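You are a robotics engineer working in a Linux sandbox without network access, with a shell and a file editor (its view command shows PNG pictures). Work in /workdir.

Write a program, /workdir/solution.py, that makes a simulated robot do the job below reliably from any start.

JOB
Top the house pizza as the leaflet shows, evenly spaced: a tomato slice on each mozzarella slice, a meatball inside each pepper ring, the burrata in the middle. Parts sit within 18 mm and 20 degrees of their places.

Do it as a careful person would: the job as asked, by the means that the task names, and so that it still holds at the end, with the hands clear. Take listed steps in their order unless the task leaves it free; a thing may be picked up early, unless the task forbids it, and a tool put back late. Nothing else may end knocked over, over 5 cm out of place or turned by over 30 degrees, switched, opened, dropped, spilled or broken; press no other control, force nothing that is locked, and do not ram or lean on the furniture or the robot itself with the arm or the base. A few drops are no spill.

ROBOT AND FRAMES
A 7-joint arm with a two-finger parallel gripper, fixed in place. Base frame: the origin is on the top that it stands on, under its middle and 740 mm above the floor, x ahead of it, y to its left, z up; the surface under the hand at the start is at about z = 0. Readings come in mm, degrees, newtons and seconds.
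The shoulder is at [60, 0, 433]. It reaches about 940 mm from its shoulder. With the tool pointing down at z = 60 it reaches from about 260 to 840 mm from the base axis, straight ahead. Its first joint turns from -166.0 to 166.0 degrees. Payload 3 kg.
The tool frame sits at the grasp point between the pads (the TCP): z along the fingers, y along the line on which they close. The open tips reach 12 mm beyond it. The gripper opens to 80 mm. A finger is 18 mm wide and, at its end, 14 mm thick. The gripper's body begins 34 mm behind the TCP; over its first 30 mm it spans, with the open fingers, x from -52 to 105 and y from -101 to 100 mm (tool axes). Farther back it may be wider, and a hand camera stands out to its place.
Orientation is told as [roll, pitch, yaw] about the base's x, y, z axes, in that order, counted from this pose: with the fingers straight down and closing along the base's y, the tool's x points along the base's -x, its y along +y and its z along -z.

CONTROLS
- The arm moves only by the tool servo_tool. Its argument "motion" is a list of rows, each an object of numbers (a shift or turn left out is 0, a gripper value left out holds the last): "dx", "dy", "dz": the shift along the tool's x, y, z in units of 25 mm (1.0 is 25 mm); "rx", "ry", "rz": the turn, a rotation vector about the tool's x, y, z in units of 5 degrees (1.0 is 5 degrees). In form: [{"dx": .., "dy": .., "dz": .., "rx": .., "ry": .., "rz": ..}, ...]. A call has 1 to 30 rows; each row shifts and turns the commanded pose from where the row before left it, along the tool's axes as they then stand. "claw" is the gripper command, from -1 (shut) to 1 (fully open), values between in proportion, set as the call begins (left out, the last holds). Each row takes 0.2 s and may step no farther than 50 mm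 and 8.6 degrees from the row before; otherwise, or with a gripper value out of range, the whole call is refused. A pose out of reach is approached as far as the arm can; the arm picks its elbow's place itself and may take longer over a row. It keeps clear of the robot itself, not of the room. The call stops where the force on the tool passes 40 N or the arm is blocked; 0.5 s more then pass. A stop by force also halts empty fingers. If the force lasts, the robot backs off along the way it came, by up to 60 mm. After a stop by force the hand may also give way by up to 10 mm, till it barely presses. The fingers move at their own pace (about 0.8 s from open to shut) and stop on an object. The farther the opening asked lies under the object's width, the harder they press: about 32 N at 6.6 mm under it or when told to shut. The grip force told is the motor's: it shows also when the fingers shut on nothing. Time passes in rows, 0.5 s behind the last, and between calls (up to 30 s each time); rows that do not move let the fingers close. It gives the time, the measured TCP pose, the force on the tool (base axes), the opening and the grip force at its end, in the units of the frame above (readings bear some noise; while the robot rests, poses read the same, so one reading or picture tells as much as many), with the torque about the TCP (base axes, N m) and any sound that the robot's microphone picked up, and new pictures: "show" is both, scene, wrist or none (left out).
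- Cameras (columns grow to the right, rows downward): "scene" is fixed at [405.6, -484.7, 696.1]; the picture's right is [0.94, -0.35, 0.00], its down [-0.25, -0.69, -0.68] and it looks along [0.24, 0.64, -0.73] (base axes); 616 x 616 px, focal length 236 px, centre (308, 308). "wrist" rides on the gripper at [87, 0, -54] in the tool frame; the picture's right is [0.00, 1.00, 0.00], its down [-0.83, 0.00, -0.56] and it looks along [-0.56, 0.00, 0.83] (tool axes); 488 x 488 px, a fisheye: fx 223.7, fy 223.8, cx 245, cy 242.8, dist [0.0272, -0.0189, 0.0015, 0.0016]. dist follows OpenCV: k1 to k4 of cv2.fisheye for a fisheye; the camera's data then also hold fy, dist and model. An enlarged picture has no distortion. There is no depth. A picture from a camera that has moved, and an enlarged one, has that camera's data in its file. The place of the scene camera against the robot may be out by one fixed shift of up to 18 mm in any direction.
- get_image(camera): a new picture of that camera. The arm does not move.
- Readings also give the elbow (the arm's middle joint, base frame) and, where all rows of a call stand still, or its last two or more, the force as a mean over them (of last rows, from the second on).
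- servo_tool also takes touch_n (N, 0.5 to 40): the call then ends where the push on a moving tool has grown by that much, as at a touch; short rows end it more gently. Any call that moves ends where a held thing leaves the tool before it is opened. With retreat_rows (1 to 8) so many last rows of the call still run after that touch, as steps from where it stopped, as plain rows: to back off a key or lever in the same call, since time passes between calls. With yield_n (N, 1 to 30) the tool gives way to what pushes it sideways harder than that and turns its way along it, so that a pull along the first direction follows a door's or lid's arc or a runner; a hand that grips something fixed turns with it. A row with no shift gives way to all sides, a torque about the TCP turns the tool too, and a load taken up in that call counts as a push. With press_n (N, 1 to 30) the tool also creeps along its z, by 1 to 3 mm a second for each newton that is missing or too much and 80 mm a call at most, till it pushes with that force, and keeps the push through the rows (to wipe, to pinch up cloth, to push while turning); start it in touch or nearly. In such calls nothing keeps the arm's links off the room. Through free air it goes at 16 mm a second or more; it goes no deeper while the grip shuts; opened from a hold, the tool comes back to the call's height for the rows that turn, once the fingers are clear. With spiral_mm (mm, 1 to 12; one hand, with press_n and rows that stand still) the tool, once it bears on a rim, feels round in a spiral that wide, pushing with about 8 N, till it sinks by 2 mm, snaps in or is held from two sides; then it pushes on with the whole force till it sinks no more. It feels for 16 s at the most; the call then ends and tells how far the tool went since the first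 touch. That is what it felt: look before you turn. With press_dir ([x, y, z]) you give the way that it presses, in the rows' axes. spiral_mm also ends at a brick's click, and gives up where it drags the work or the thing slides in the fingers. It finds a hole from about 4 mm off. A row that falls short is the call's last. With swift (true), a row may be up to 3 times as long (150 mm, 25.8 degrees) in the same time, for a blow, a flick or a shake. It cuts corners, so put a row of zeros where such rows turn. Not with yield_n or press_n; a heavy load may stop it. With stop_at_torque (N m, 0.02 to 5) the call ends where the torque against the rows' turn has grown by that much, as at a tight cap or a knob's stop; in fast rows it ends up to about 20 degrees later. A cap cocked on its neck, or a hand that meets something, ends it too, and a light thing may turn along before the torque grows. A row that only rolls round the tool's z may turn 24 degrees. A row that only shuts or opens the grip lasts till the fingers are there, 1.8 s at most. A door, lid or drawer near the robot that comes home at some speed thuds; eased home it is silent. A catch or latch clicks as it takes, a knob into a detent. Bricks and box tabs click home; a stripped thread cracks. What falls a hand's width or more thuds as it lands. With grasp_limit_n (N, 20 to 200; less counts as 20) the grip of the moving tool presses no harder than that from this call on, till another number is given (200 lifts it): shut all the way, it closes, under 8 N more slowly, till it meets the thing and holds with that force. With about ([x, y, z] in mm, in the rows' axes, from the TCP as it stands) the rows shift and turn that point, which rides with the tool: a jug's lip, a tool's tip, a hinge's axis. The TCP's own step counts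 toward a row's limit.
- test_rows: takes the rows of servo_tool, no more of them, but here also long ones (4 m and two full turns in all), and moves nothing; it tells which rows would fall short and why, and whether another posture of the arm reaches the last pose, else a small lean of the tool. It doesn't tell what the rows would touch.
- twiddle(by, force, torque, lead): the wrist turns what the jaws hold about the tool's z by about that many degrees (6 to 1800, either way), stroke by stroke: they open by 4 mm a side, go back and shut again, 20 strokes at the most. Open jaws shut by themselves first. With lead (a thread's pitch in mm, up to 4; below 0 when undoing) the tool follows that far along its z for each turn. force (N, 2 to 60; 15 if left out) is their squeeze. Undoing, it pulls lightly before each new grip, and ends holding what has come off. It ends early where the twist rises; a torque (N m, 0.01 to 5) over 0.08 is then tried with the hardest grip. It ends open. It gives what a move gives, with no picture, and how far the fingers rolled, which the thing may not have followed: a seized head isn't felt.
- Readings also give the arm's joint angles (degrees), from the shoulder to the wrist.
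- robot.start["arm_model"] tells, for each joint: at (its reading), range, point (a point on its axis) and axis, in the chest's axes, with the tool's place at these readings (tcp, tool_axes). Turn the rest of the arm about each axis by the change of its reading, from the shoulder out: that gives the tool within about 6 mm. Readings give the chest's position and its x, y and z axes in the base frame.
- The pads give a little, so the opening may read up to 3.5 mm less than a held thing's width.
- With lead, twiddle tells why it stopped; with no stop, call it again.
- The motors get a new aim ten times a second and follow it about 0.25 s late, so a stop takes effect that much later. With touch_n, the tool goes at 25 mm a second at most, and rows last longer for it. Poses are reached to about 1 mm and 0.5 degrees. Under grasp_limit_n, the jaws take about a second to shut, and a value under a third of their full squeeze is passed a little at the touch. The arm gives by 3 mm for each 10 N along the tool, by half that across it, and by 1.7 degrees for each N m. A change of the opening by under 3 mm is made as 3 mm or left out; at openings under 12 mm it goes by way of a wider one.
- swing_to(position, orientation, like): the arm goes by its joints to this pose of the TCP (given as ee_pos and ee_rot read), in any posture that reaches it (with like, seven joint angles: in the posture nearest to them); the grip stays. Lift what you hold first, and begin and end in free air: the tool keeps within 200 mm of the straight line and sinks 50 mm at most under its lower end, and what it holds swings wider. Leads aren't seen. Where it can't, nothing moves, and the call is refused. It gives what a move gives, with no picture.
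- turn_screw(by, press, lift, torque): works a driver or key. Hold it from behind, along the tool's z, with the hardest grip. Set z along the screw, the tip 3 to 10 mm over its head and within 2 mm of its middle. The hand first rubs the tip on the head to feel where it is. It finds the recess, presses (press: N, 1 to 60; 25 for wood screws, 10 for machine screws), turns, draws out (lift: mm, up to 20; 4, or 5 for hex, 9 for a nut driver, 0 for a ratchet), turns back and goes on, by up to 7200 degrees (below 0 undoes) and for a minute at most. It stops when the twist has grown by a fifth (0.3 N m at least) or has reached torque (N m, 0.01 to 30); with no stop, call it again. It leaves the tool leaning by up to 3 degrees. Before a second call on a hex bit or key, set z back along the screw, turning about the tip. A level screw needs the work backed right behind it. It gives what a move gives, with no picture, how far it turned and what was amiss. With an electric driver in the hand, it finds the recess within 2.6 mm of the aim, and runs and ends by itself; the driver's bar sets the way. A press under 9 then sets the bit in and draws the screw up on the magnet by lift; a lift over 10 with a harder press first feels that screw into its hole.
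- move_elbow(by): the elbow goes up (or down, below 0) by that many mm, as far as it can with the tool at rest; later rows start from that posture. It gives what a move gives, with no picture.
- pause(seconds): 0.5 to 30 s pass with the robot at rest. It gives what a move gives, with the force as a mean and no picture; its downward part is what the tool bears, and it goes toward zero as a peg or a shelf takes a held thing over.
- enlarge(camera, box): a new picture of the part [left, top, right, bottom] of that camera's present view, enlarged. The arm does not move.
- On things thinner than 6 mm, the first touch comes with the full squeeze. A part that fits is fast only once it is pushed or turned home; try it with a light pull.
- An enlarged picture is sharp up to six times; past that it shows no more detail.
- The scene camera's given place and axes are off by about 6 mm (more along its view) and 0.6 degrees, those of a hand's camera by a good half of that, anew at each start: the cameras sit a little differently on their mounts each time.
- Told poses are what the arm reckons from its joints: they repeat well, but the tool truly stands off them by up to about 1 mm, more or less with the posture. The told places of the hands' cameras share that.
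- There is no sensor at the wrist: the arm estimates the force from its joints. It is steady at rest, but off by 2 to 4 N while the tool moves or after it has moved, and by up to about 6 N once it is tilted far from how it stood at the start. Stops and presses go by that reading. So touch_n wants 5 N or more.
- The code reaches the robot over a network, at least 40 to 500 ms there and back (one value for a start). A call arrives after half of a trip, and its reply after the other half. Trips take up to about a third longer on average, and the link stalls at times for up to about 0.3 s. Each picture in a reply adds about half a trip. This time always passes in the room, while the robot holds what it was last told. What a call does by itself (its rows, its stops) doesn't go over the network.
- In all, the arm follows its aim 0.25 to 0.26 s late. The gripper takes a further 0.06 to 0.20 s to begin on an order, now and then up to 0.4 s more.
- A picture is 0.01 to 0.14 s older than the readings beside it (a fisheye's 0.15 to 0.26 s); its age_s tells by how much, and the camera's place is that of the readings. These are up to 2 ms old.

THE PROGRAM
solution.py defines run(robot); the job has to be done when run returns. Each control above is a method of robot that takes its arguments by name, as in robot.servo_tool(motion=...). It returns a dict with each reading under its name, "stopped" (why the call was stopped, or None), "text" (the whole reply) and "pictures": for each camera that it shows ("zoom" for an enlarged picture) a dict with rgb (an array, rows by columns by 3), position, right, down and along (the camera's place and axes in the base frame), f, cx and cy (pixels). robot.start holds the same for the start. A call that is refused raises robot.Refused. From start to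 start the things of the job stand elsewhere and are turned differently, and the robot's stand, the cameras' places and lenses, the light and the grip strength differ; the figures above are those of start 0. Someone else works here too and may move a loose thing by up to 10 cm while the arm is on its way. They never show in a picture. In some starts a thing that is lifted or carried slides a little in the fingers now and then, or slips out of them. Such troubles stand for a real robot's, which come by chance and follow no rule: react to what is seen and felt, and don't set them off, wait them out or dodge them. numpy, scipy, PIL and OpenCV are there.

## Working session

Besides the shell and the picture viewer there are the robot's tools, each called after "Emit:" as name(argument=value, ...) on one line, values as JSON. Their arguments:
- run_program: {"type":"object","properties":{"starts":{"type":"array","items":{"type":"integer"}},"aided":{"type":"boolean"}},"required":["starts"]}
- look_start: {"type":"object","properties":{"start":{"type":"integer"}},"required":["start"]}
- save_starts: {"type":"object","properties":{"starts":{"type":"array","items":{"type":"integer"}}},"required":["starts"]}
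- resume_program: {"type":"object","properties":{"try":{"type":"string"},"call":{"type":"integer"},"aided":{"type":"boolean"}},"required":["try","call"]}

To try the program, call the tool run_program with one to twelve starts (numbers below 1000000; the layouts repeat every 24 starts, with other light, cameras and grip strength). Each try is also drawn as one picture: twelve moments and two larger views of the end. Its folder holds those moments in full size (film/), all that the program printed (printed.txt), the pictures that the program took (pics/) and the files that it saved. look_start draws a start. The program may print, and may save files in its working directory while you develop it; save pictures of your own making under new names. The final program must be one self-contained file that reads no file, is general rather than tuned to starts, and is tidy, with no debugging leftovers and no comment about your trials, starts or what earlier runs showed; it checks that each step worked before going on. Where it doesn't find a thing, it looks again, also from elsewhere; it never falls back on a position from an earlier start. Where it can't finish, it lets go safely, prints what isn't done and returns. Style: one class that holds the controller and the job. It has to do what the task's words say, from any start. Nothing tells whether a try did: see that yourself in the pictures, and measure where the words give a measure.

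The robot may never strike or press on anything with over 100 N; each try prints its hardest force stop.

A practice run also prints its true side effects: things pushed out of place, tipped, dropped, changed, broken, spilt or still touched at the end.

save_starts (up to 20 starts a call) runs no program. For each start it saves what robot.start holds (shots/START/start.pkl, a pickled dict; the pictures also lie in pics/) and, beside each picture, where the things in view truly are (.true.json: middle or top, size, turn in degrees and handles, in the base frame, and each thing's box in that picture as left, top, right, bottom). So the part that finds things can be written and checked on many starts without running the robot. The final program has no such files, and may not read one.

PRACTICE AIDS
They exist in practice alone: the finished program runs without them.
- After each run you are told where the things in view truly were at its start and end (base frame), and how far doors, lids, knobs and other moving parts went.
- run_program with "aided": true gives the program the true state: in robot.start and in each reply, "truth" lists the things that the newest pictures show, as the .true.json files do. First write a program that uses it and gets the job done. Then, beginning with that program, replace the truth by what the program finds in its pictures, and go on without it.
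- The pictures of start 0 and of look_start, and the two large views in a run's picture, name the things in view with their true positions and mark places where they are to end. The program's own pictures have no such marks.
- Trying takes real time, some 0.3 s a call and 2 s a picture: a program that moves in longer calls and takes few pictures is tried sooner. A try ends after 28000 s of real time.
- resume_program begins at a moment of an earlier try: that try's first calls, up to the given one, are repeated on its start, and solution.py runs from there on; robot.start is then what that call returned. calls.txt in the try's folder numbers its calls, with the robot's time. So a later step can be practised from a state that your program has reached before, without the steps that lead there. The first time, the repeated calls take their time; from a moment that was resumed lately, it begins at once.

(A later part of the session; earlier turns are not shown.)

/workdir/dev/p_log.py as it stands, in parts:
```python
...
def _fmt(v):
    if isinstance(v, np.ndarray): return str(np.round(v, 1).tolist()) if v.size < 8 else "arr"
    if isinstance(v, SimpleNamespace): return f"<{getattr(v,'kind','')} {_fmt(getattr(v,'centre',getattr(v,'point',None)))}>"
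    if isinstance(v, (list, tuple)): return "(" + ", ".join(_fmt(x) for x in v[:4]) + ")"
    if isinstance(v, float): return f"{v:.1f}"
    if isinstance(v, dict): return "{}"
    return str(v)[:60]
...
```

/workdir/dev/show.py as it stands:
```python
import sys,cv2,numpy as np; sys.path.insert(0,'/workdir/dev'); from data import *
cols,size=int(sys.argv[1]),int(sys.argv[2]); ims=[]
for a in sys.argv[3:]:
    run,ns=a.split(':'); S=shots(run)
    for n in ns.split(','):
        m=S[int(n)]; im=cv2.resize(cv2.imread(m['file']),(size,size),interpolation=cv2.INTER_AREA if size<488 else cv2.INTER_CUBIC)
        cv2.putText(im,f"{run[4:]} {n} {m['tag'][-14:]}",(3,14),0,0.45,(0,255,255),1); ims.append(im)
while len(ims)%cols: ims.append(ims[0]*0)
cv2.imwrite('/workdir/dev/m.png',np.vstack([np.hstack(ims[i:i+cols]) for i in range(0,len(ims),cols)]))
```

Emit:
run_program(starts=[5,14,22,2], aided=true)

```text
start 5: the program ran to its end; ended at 615 s after 370 calls; force stops 0; side effects: none; picture: runs/018_start5/film.png
truly, at the start (base frame, mm): mozzarella slice middle [405.0, 306.0, 18.0], turned -24.0 degrees; mozzarella slice middle [317.0, 305.0, 18.0], turned 170.0 degrees; mozzarella slice middle [229.0, 306.0, 18.0], turned 129.0 degrees; vine tomato slice middle [523.0, 373.0, 5.0], turned 158.0 degrees; vine tomato slice middle [317.0, 219.0, 17.0], turned 17.0 degrees; vine tomato slice middle [229.0, 218.0, 17.0], turned -129.0 degrees; yellow pepper ring middle [405.0, 697.0, 19.0], turned -133.0 degrees; yellow pepper ring middle [317.0, 696.0, 19.0], turned -50.0 degrees; yellow pepper ring middle [229.0, 698.0, 19.0], turned 87.0 degrees; beef meatball middle [501.0, 592.0, 14.0], turned -162.0 degrees; beef meatball middle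 [337.0, 778.0, 26.0], turned -13.0 degrees; beef meatball middle [225.0, 757.0, 26.0], turned 177.0 degrees; burrata middle [121.0, 782.0, 22.0], turned -134.0 degrees; house pizza leaflet middle [16.0, 496.0, 133.0], turned 89.0 degrees; pizza flour bin lid middle [-350.0, 443.0, -74.0], turned to -0.0 degrees (shut 0.0, open 105.0)
truly, at the end (base frame, mm): mozzarella slice middle [341.0, 436.0, 29.0], turned -3.0 degrees; mozzarella slice middle [341.0, 561.0, 29.0], turned 172.0 degrees; mozzarella slice middle [233.0, 500.0, 29.0], turned -165.0 degrees; vine tomato slice middle [340.0, 561.0, 40.0], turned 151.0 degrees; vine tomato slice middle [341.0, 435.0, 40.0], turned 70.0 degrees; vine tomato slice middle [232.0, 500.0, 40.0], turned -154.0 degrees; yellow pepper ring middle [378.0, 499.0, 30.0], turned -133.0 degrees; yellow pepper ring middle [269.0, 562.0, 30.0], turned -26.0 degrees; yellow pepper ring middle [268.0, 436.0, 30.0], turned 42.0 degrees; beef meatball middle [267.0, 437.0, 37.0], turned -161.0 degrees; beef meatball middle [269.0, 562.0, 37.0], turned 4.0 degrees; beef meatball middle [378.0, 499.0, 37.0], turned -179.0 degrees; burrata middle [303.0, 501.0, 45.0], turned -134.0 degrees; sauced pizza middle [305.0, 500.0, 21.0], turned 90.0 degrees; topping board middle [300.0, 500.0, 6.0], turned 90.0 degrees; house pizza leaflet middle [16.0, 496.0, 133.0], turned 89.0 degrees
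truly, parts that move: pizza flour bin lid turns from 0 (shut) to 105 (open) degrees: -0 at the start, -0 to -0 on the way, -0 at the end
Setback: the tomato is not in the hand.
The pizza is topped.
END bu2 mo0 mo2 mo1 ri2 ri1 ri0 to1 to3 to2 me2 me1 me0 t 614.6 cpu 36

start 14: the program ran to its end; ended at 638 s after 399 calls; force stops 0; side effects: hp tomato2 broken; hp tomato3 broken; picture: runs/018_start14/film.png
truly, at the start (base frame, mm): mozzarella slice middle [670.0, 492.0, 18.0], turned -33.0 degrees; mozzarella slice middle [692.0, 362.0, 18.0], turned -55.0 degrees; mozzarella slice middle [753.0, 299.0, 18.0], turned -96.0 degrees; vine tomato slice middle [460.0, 499.0, 5.0], turned 107.0 degrees; vine tomato slice middle [719.0, 439.0, 17.0], turned 141.0 degrees; vine tomato slice middle [815.0, 361.0, 17.0], turned 6.0 degrees; yellow pepper ring middle [352.0, 147.0, 19.0], turned 2.0 degrees; yellow pepper ring middle [415.0, 85.0, 19.0], turned 85.0 degrees; yellow pepper ring middle [476.0, 22.0, 19.0], turned -138.0 degrees; beef meatball middle [313.0, 216.0, 14.0], turned -123.0 degrees; beef meatball middle [343.0, 42.0, 26.0], turned 122.0 degrees; beef meatball middle [405.0, -11.0, 26.0], turned -112.0 degrees; burrata middle [473.0, -127.0, 26.0], turned -59.0 degrees; sauced pizza middle [562.0, 216.0, 21.0], turned -135.0 degrees; house pizza leaflet middle [792.0, 30.0, 133.0], turned -134.0 degrees; topping board middle [566.0, 212.0, 6.0], turned -135.0 degrees
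truly, at the end (base frame, mm): mozzarella slice middle [490.0, 196.0, 29.0], turned -37.0 degrees; mozzarella slice middle [612.0, 164.0, 29.0], turned -1.0 degrees; mozzarella slice middle [581.0, 284.0, 29.0], turned -93.0 degrees; vine tomato slice middle [611.0, 163.0, 40.0], turned 157.0 degrees; vine tomato slice middle [481.0, 196.0, 40.0], turned 141.0 degrees; vine tomato slice middle [582.0, 283.0, 40.0], turned -30.0 degrees; yellow pepper ring middle [542.0, 145.0, 30.0], turned 14.0 degrees; yellow pepper ring middle [511.0, 264.0, 30.0], turned -8.0 degrees; yellow pepper ring middle [632.0, 233.0, 30.0], turned -157.0 degrees; beef meatball middle [631.0, 232.0, 37.0], turned -97.0 degrees; beef meatball middle [542.0, 146.0, 37.0], turned 120.0 degrees; beef meatball middle [508.0, 265.0, 37.0], turned -87.0 degrees; burrata middle [562.0, 212.0, 45.0], turned -62.0 degrees; sauced pizza middle [562.0, 216.0, 21.0], turned -135.0 degrees; topping board middle [566.0, 212.0, 6.0], turned -135.0 degrees; house pizza leaflet middle [792.0, 30.0, 133.0], turned -134.0 degrees
Setback: the burrata is not as it seemed.
Setback: the tomato is not in the hand.
Setback: the meatball is not as it seemed.
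Setback: the tomato is not as it seemed.
Setback: the tomato is not as it seemed.
The pizza is topped.
END bu4 mo1 mo2 mo3 ri2 ri3 ri2 to3 to3 to12 me3 me4 me1 t 637.9 cpu 41

start 22: the program ran to its end; ended at 732 s after 371 calls; force stops 0; side effects: none; picture: runs/018_start22/film.png
truly, at the start (base frame, mm): mozzarella slice middle [580.0, -159.0, 6.0], turned -136.0 degrees; mozzarella slice middle [440.0, -9.0, 18.0], turned 125.0 degrees; mozzarella slice middle [378.0, 54.0, 18.0], turned 84.0 degrees; vine tomato slice middle [677.0, -60.0, 5.0], turned 112.0 degrees; vine tomato slice middle [379.0, -69.0, 17.0], turned -28.0 degrees; vine tomato slice middle [301.0, -37.0, 17.0], turned -179.0 degrees; yellow pepper ring middle [795.0, 212.0, 19.0], turned -134.0 degrees; yellow pepper ring middle [716.0, 268.0, 19.0], turned -94.0 degrees; yellow pepper ring middle [638.0, 378.0, 19.0], turned 3.0 degrees; beef meatball middle [880.0, 178.0, 14.0], turned -73.0 degrees; beef meatball middle [788.0, 312.0, 26.0], turned -58.0 degrees; beef meatball middle [761.0, 383.0, 26.0], turned 64.0 degrees; burrata middle [716.0, 435.0, 34.0], turned 49.0 degrees; house pizza leaflet middle [374.0, 356.0, 133.0], turned 44.0 degrees
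truly, at the end (base frame, mm): mozzarella slice middle [638.0, 154.0, 29.0], turned -139.0 degrees; mozzarella slice middle [517.0, 188.0, 29.0], turned 71.0 degrees; mozzarella slice middle [550.0, 68.0, 29.0], turned 110.0 degrees; vine tomato slice middle [550.0, 68.0, 40.0], turned 107.0 degrees; vine tomato slice middle [637.0, 154.0, 40.0], turned -24.0 degrees; vine tomato slice middle [517.0, 188.0, 40.0], turned 165.0 degrees; yellow pepper ring middle [620.0, 85.0, 30.0], turned 133.0 degrees; yellow pepper ring middle [500.0, 118.0, 30.0], turned -129.0 degrees; yellow pepper ring middle [587.0, 207.0, 30.0], turned -23.0 degrees; beef meatball middle [585.0, 205.0, 37.0], turned -175.0 degrees; beef meatball middle [621.0, 82.0, 37.0], turned -54.0 degrees; beef meatball middle [500.0, 116.0, 37.0], turned 67.0 degrees; burrata middle [570.0, 136.0, 45.0], turned 49.0 degrees; sauced pizza middle [569.0, 138.0, 21.0], turned 45.0 degrees; topping board middle [566.0, 142.0, 6.0], turned 45.0 degrees; house pizza leaflet middle [374.0, 356.0, 133.0], turned 44.0 degrees
Setback: the mozzarella is not in the hand.
The pizza is topped.
END bu2 mo1 mo1 mo3 ri1 ri2 ri1 to1 to1 to3 me3 me5 me4 t 732.0 cpu 37

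start 2: the program ran to its end; ended at 305 s after 167 calls; force stops 0; side effects: none; picture: runs/018_start2/film.png
truly, at the start (base frame, mm): mozzarella slice middle [415.0, -43.0, 6.0], turned 169.0 degrees; mozzarella slice middle [298.0, 133.0, 18.0], turned 125.0 degrees; mozzarella slice middle [237.0, 196.0, 18.0], turned 84.0 degrees; vine tomato slice middle [586.0, 146.0, 5.0], turned -170.0 degrees; vine tomato slice middle [286.0, 38.0, 17.0], turned 73.0 degrees; vine tomato slice middle [175.0, 134.0, 17.0], turned -174.0 degrees; yellow pepper ring middle [638.0, 348.0, 19.0], turned -178.0 degrees; yellow pepper ring middle [575.0, 410.0, 19.0], turned -94.0 degrees; yellow pepper ring middle [494.0, 496.0, 19.0], turned -16.0 degrees; beef meatball middle [656.0, 233.0, 14.0], turned 69.0 degrees; beef meatball middle [647.0, 453.0, 26.0], turned -58.0 degrees; beef meatball middle [624.0, 523.0, 26.0], turned 14.0 degrees; burrata middle [549.0, 608.0, 34.0], turned 169.0 degrees
truly, at the end (base frame, mm): mozzarella slice middle [415.0, -43.0, 6.0], turned 169.0 degrees; mozzarella slice middle [298.0, 133.0, 18.0], turned 125.0 degrees; mozzarella slice middle [237.0, 196.0, 18.0], turned 84.0 degrees; vine tomato slice middle [586.0, 146.0, 5.0], turned -170.0 degrees; vine tomato slice middle [286.0, 38.0, 17.0], turned 73.0 degrees; vine tomato slice middle [175.0, 134.0, 17.0], turned -174.0 degrees; yellow pepper ring middle [638.0, 348.0, 19.0], turned -178.0 degrees; yellow pepper ring middle [575.0, 410.0, 19.0], turned -94.0 degrees; yellow pepper ring middle [494.0, 496.0, 19.0], turned -16.0 degrees; beef meatball middle [656.0, 233.0, 14.0], turned 69.0 degrees; beef meatball middle [647.0, 453.0,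 26.0], turned -58.0 degrees; beef meatball middle [624.0, 523.0, 26.0], turned 14.0 degrees; burrata middle [401.0, 92.0, 33.0], turned -161.0 degrees; sauced pizza middle [428.0, 279.0, 21.0], turned 45.0 degrees; topping board middle [424.0, 283.0, 6.0], turned 45.0 degrees
Setback: the burrata is not in the hand.
Setback: a burrata is not to be found.
Setback: the arm did not arrive (None).
Setback: there is no clear path.
Setback: a burrata is not to be found.
Setback: the arm did not arrive (None).
Not done: burrata, mozzarella, ring, tomato, meatball
END bu189/t109 mo194 mo135 mo259 ri263 ri199 ri142 to278 to188 to176 me299 me177 me226 t 304.4 cpu 28
```

```bash
cd /workdir; cat > dev/lg.sh <<'E'
#!/bin/bash
# lg.sh run from to : log between two picture numbers
awk -v a=$2 -v b=$3 '/picture [0-9]+/{n=$2} n>=a&&n<=b' /workdir/runs/$1/log.txt | grep -vE "route \(|plan_grasp|plan_release|  ! " | sed 's/^ *//; s/cpu=[0-9.]* //; s/-> None//; s/\.0\b//g; s/, /,/g' | cut -c1-${4:-150}
E
chmod +x dev/lg.sh; sed -i 's/v.size < 8 else/v.size < 9 else/; s/for x in v\[:4\])/for x in v[:4])/' dev/p_log.py; dev/lg.sh 018_start2 5 14; grep -E "^ *!|stop:" runs/018_start2/log.txt | head; echo; grep -n -E "FORGOT|NEW|MISSED|OFF|PRINT|MAP|stop:|SOUND" runs/018_start14/log.txt | cut -c1-170
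```

```text
picture 5 pick/look_at/look [459,607.5,150.7,180.5,0.1,-0.2]
set_opening (64)  w=64 g=0 F=[-0.4,-0.5,2]
picture 6 pick/look [534.3,606.1,119.6,187.3,7.9,-0.1]
lower ([546.4,608,35,187.5,8,0]) -> 0.7 w=64 g=0.1 F=[-0.5,-0.5,1.9] j=[55,78,-4,53,-2,44,-132]
set_opening (44)  w=46.2 g=7.1 F=[-0.4,-0.1,2.1]
wait (2)  w=46.2 g=7.5 F=[-0.4,-0.3,1.8]
check_hold ()  w=46.2 g=7.5 F=[-0.4,-0.3,1.8]
check_hold ()  w=46.2 g=7.4 F=[-0.4,0.7,0]
> put () t=53.8
check_hold ()  w=46.2 g=7.5 F=[-1.2,0.2,0]
picture 7 put/look [415.3,279.7,130.9,185.9,8,0.4]
check_hold ()  w=46.2 g=7.2 F=[-1.8,-0.3,0.8]
stop: stopped in row 2: the held thing left the tool; the commanded pose is now the measured one [420,279.8,95,185.9,8.2,0.4] [49.5,30.4,-10.4,145.1,-
set_opening (41.4)  w=41.6 g=0 F=[-0.9,-0.2,1.9]
wait (1)  w=41.6 g=0.1 F=[-1,-0.3,1.8]
set_opening (57)  w=57.5 g=0 F=[-0.9,-0.3,1.8]
! put Setback the burrata is not in the hand
PRINT Setback: the burrata is not in the hand.
picture 8 look [419.9,279.8,95,185.9,8.3,0.4]
> search (burrata) t=67.3
> look_at ([235.9,196,23],60,240) t=67.3
straighten [76,15,-26,156,12,12,-94] -> [54,14,-8,156,-11,12,-77] [334.3,280,151.8,132.9,4.1,0.4] None 1.7 0.4
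picture 9 search/look_at/look [250.8,281.5,208.5,80,-0.1,-0.1]
> look_at ([297.5,133.3,23],60,240) t=75
picture 10 search/look_at/look [313.1,219.1,208.8,80,-0.1,-0.1]
> look_at ([414.7,-42.8,23],60,240) t=77.7
straighten [38,-1,-31,161,-1,20,-72] -> [38,-1,-31,161,-2,20,-72] [429.7,43.5,208.7,80.2,0.1,0] None 2.1 0.2
picture 11 search/look_at/look [429.7,43.4,208.7,80.2,0.1,0]
NEW <mozzarella [441.2,204.3,29]> err [143.2,71.3,11,0]
> look_at ([427,280.3,23],60,240) t=83.3
picture 12 search/look_at/look [442.1,365.8,209.2,80.2,0.1,0]
OFF <burrata [440.5,185.3,44.5]> err [1.5,-6.7,0.5,115]
> pick (<burrata [440.5,185.3,44.5]>) t=89.8
> look_at ([440.5,185.3,44.5],31) t=89.8
picture 13 pick/look_at/look [484,260.1,160.2,60,-0.2,0.4]
set_opening (64)  w=64.5 g=0.1 F=[-0.7,-1,3]
picture 14 pick/look [439.3,189.7,130.9,52.2,0.1,-0.4]
set_opening (68)  w=68.5 g=0 F=[-0.9,-0.1,2.7]
lower ([442.2,191.3,41.1,97.5,8,0]) -> 0.9 w=68.5 g=0 F=[-0.3,0.1,3.5] j=[43,38,-12,141,1,5,-65]
set_opening (49)  w=49.6 g=0.2 F=[-0.5,0,3.6]
wait (2)  w=49.6 g=0 F=[-0.4,0.2,3.4]
set_opening (46.5)  w=47 g=1.7 F=[-0.2,0.1,3.6]
wait (1)  w=47 g=1.4 F=[-0.3,0.1,3.6]
check_hold ()  w=47 g=1.4 F=[-0.3,0.1,3.6]
check_hold ()  w=47 g=1.5 F=[-1.9,0.6,-0.1]
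> put () t=118.1
check_hold ()  w=47 g=1.2 F=[-0.4,0.5,1.3]
      stop: stopped in row 2: the held thing left the tool; the commanded pose is now the measured one [420.0, 279.8, 95.0, 185.9, 8.2, 0.4] [49.5, 30.4, -10.4, 145.1, -5.8, -1.6, -139.3] [-0.9, -0.2, 1.9]
   ! check_hold Setback the burrata is not in the hand
  ! lower Setback the burrata is not in the hand
 ! put Setback the burrata is not in the hand
 ! search Setback a burrata is not to be found
      stop:  [-108.8, 297.0, 287.9, 196.4, -0.2, 0.1] [163.6, -30.5, -50.7, 163.6, -35.1, 42.6, -51.9] [0.1, 0.5, 2.2]
      stop:  [-108.4, 297.3, 287.9, 196.4, -0.3, 0.1] [163.5, -30.6, -50.8, 163.6, -35.1, 42.5, -52.1] [0.2, 0.4, 2.3]
  ! look_at Setback the arm did not arrive (None)
   ! route Setback there is no clear path
  ! look_at Setback there is no clear path

12:  MAP board [563.1, 209.9, 0.0] 44.9 pizza [561.0, 214.2, 0.0] leaflet [721.1, 98.0, 0.0] [-134.7, 0.0, 0.0] top 315 mount [3.3, -0.9, -2.4, 0.1, -0.1, -0.2] {'burrata
20:        FORGOT <burrata [686.0, 196.4, 44.5]> err [213.0, 323.4, 18.5, 28.0]
22:PRINT Setback: the burrata is not as it seemed.
306:PRINT Setback: the tomato is not in the hand.
308:        NEW <tomato [481.6, 195.4, 40.0]> err [0.6, -0.6, 0.0, 0.0]
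385:PRINT Setback: the meatball is not as it seemed.
394:PRINT Setback: the tomato is not as it seemed.
438:PRINT Setback: the tomato is not as it seemed.
505:PRINT The pizza is topped.
```

```bash
cd /workdir; dev/lg.sh 018_start14 41 56 130; python3 dev/show.py 4 366 018_start2:8,12,13,14 018_start14:2,43,45,46
```

```text
picture 41 look [477.9,192.4,134.4,198.2,8,0.1]
NEW <tomato [481.6,195.4,40]> err [0.6,-0.6,0,0]
> pick (<tomato [459.4,497.5,5]>) t=406.1
> look_at ([459.4,497.5,5],28) t=406.1
picture 42 pick/look_at/look [473.8,584.1,121.7,80,-0.1,0.1]
set_opening (58)  w=57.8 g=0 F=[-1,-1.3,-0.7]
picture 43 pick/look [459.4,498.7,98.6,82.4,0.1,0.1]
lower ([458.9,498.1,13.8,82.5,0,0]) -> 1.1 w=57.8 g=0 F=[1,-1.1,-0.3] j=[62,58,-10,96,19,27,-43]
set_opening (39)  w=39 g=1.9 F=[1,-1.2,-0.3]
wait (2)  w=39.2 g=1.9 F=[0.9,-1.1,-0.1]
check_hold ()  w=39.2 g=1.9 F=[0.9,-1.1,-0.1]
check_hold ()  w=39.2 g=1.6 F=[0.9,-2,-1.4]
> put () t=430.1
check_hold ()  w=39.2 g=2.3 F=[0.4,-0.4,0]
picture 44 put/look [611.5,163.7,134.2,131.6,0.3,0.3]
check_hold ()  w=39.2 g=2.3 F=[0.2,-0.5,-0.1]
lower ([611.9,162.1,49,132,0.3,0.4]) -> 0.3 w=39.2 g=2.2 F=[1.4,-2.5,-1.8] j=[21,46,-4,115,6,20,-120]
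set_opening (51)  w=51.2 g=0 F=[1.4,-2.6,-1.6]
> look_at ([611.4,162.4,40]) t=446.1
picture 45 put/look_at/look [545.2,217.2,176,140.2,-0.1,-0.2]
> pick (<meatball [341.8,41.1,25.5]>) t=448.2
> look_at ([341.8,41.1,25.5],22) t=448.2
straighten [39,14,-16,160,31,8,-47] -> [17,13,0,161,3,6,-27] [408,97.3,142.1,40.2,-0.1,0.2] None 1.5 0.4
picture 46 pick/look_at/look [408.1,97.2,142,40.1,-0.1,0.3]
set_opening (46)  w=46.2 g=0 F=[0.2,-1.6,-0.6]
picture 47 pick/look [351.8,49.4,116.8,37.5,8,0]
lower ([342.4,41.6,32.9,37.5,8,0]) -> 1.1 w=46.2 g=0 F=[2,-1.3,-1] j=[18,36,-6,160,-2,-9,-23]
set_opening (26.5)  w=28.8 g=16 F=[1.7,-0.3,-0.1]
wait (2)  w=28.8 g=16.3 F=[1.7,-0.7,-0.6]
check_hold ()  w=28.8 g=16.3 F=[1.7,-0.7,-0.6]
check_hold ()  w=28.8 g=16.4 F=[0.6,-0.7,-0.9]
> put () t=473.6
check_hold ()  w=28.8 g=16.3 F=[1.3,-2.7,-0.2]
picture 48 put/look [552,151.9,135.2,35.9,7.8,-0]
check_hold ()  w=28.8 g=15.7 F=[0.8,-1.2,-1]
lower ([540.7,145.5,50.7,36,8,0.1]) -> 0.6 w=28.8 g=16.1 F=[0.5,-1.5,-0.8] j=[23,41,-5,125,2,22,-19]
set_opening (39)  w=38.8 g=0.2 F=[0.4,-1.4,-0.6]
> look_at ([540.4,144.8,36.5]) t=487.9
picture 49 put/look_at/look [607.8,200.6,172.2,39.8,0.1,0.3]
> pick (<meatball [311.6,215.5,13.5]>) t=490.1
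> look_at ([311.6,215.5,13.5],22) t=490.1
straighten [40,16,8,160,-26,5,-46] -> [54,16,1,161,2,4,-67] [267.6,289.8,129.3,120.2,-0.2,0.4] None 1.4 0.3
picture 50 pick/look_at/look [267.5,290,129.2,120.2,-0.1,0.4]
set_opening (46)  w=45.8 g=0 F=[0.9,-2.4,-1.1]
picture 51 pick/look [311.7,215.5,106.1,112.6,-0.1,-0.2]
! pick Setback the meatball is not as it seemed
PRINT Setback: the meatball is not as it seemed.
picture 52 look [311.7,215.5,106.1,112.6,-0.1,-0.2]
> pick (<tomato [479.3,194.8,40]>) t=501.5
> look_at ([479.3,194.8,40],28) t=501.5
picture 53 pick/look_at/look [522.7,270.6,156.4,60.1,0.2,-0.3]
! pick Setback the tomato is not as it seemed
PRINT Setback: the tomato is not as it seemed.
picture 54 look [522.7,270.5,156.4,60.1,0.2,-0.3]
> pick (<meatball [403.2,-11,25.5]>) t=506.2
> look_at ([403.2,-11,25.5],22) t=506.2
straighten [27,20,-19,148,28,14,-38] -> [4,18,-1,150,2,12,-18] [485.8,19.8,141,19.9,0,0] None 1.4 0.5
picture 55 pick/look_at/look [484.9,20.8,141.1,19.8,0,0]
picture 56 pick/look [404.9,-12.5,117.5,30.1,0,0]
lower ([403.7,-10.9,33,30,0,0]) -> 0.3 w=45.8 g=0.1 F=[0,-1.2,-1.5] j=[-1,38,-1,155,-2,-12,-29]
set_opening (26.5)  w=28.5 g=16.9 F=[-0.1,-1.1,-1.5]
wait (2)  w=28.5 g=17.4 F=[-0.1,-1.3,-1.4]
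check_hold ()  w=28.5 g=17.4 F=[-0.1,-1.3,-1.4]
check_hold ()  w=28.5 g=16.6 F=[1,-0.9,-1.4]
> put () t=529.9
check_hold ()  w=28.5 g=16.4 F=[0,-1.3,-1.4]
```

View /workdir/dev/m.png

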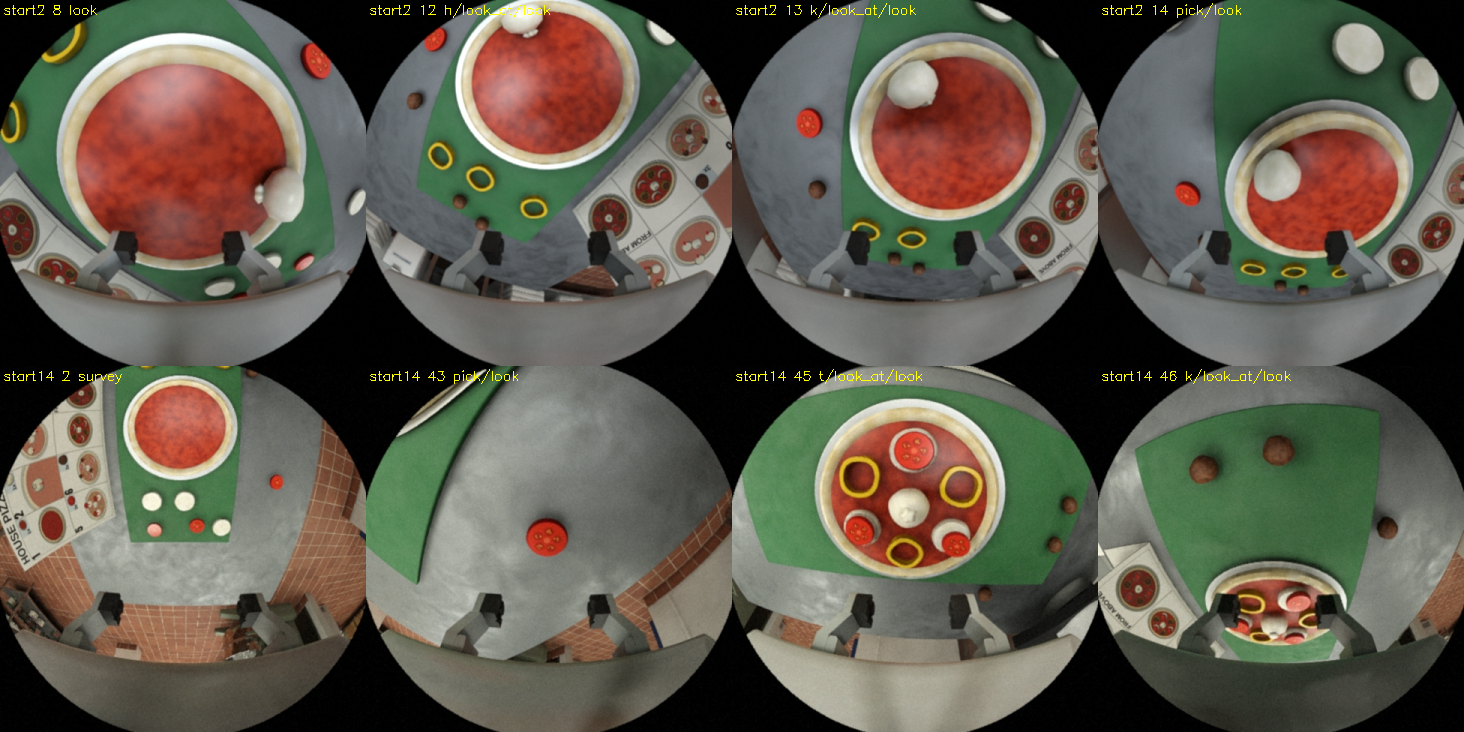

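```bash
cd /workdir; dev/lg.sh 018_start14 34 41 200 | grep -v look_at; grep -n -i -E "broke|sound|heard|crack" runs/018_start14/calls.txt runs/018_start14/log.txt | head; sed -n '225,232p' runs/018_start14/calls.txt | cut -c1-250; grep -h "MAP" -A1 runs/018_start14/log.txt | cut -c1-900
```

```text
> pick (<tomato [813.7,360,17]>) t=328.7
straighten [1,49,26,96,-30,43,-62] -> [23,44,2,97,-2,39,-78] [670.1,282.5,145.6,104.4,0.2,0.2] None 1.6 0.3
picture 36 pick/look [772.4,348.9,103.9,195.1,28.4,0.2]
lower ([811.4,359.6,28.6,195,28,0]) -> 0.7 w=59.2 g=0.1 F=[0,-0.6,-0.9] j=[20,87,9,45,-31,22,-150]
set_opening (39)  w=33.2 g=1.6 F=[0.3,-0.9,-0.4]
wait (2)  w=39.2 g=0.9 F=[0.4,-0.8,-0.1]
check_hold ()  w=39.2 g=0.9 F=[0.4,-0.8,-0.1]
check_hold ()  w=39.2 g=0.7 F=[0.4,-1.1,-1.9]
> put () t=358.6
straighten [70,40,-37,129,-36,3,-84] -> [73,42,-38,130,-22,2,-95] [538.1,296.6,128,162.3,28,0.5] None 1.2 0.4
check_hold ()  w=39.2 g=1 F=[1.1,-0.4,-2.4]
picture 37 put/look [538,296.9,128,162.3,28.1,0.6]
straighten [74,42,-39,130,-22,1,-94] -> [74,42,-39,130,-22,1,-94] [537.5,297.1,126.9,162.1,28.6,0] None 0.9 0.4
check_hold ()  w=39.2 g=0.9 F=[1.2,-1.3,-2.6]
lower ([576.9,284.6,52.1,162,28.4,0.3]) -> 0.2 w=39.2 g=0.4 F=[2.2,0.7,-2.4] j=[64,55,-33,120,-21,-3,-93]
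set_opening (51)  w=51.2 g=0 F=[2.2,0.5,-2.2]
> pick (<tomato [718.7,437.5,17]>) t=377.6
set_opening (58)  w=58.2 g=0.1 F=[0.3,-1.2,-0.3]
picture 40 pick/look [706.3,435.2,111.7,195,8.1,0.1]
lower ([718.4,438.2,26.9,195,8,0]) -> 1.3 w=58.2 g=0.1 F=[-0.4,-1.6,-2.1] j=[31,82,7,46,-13,44,-155]
set_opening (39)  w=32.2 g=12.8 F=[-0.1,-1.2,-1.8]
wait (2)  w=39 g=0.4 F=[-0.2,-1.2,-2.1]
set_opening (35.9)  w=29 g=13.4 F=[-0.4,-1.1,-1.6]
wait (1)  w=35.8 g=0.7 F=[-0.3,-1,-1.9]
check_hold ()  w=35.8 g=0.7 F=[-0.3,-1,-1.9]
check_hold ()  w=35.8 g=0.6 F=[0,-1,-0.6]
> put () t=400.6
set_opening (51)  w=50.8 g=0.1 F=[0.4,-1,-0.7]
! put Setback the tomato is not in the hand
PRINT Setback: the tomato is not in the hand.
picture 41 look [477.9,192.4,134.4,198.2,8,0.1]
NEW <tomato [481.6,195.4,40]> err [0.6,-0.6,0,0]
> pick (<tomato [459.4,497.5,5]>) t=406.1
225 365.1 s swing_to
226 366.1 s servo_tool
227 368.8 s servo_tool
228 371.2 s servo_tool
229 372.2 s servo_tool
230 373.6 s servo_tool
231 375.0 s servo_tool
232 376.8 s servo_tool
  MAP board [563.1, 209.9, 0.0] 44.9 pizza [561.0, 214.2, 0.0] leaflet [721.1, 98.0, 0.0] [-134.7, 0.0, 0.0] top 315 mount [3.3, -0.9, -2.4, 0.1, -0.1, -0.2] {'burrata': 1}
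  <mozzarella [751.7, 297.6, 18.0]> <mozzarella [690.6, 360.3, 18.0]> <mozzarella [669.9, 489.6, 18.0]> <burrata [471.2, -125.8, 26.6]> <ring [351.6, 146.2, 18.5]> <ring [414.1, 84.6, 18.5]> <ring [475.7, 22.9, 18.5]> <tomato [717.3, 435.9, 17.0]> <tomato [812.1, 358.7, 17.0]> <meatball [313.1, 215.2, 13.5]> <meatball [404.3, -10.3, 25.5]> <meatball [343.2, 41.6, 25.5]> <tomato [459.5, 496.6, 5.0]> <burrata [686.0, 196.4, 44.5]>
```

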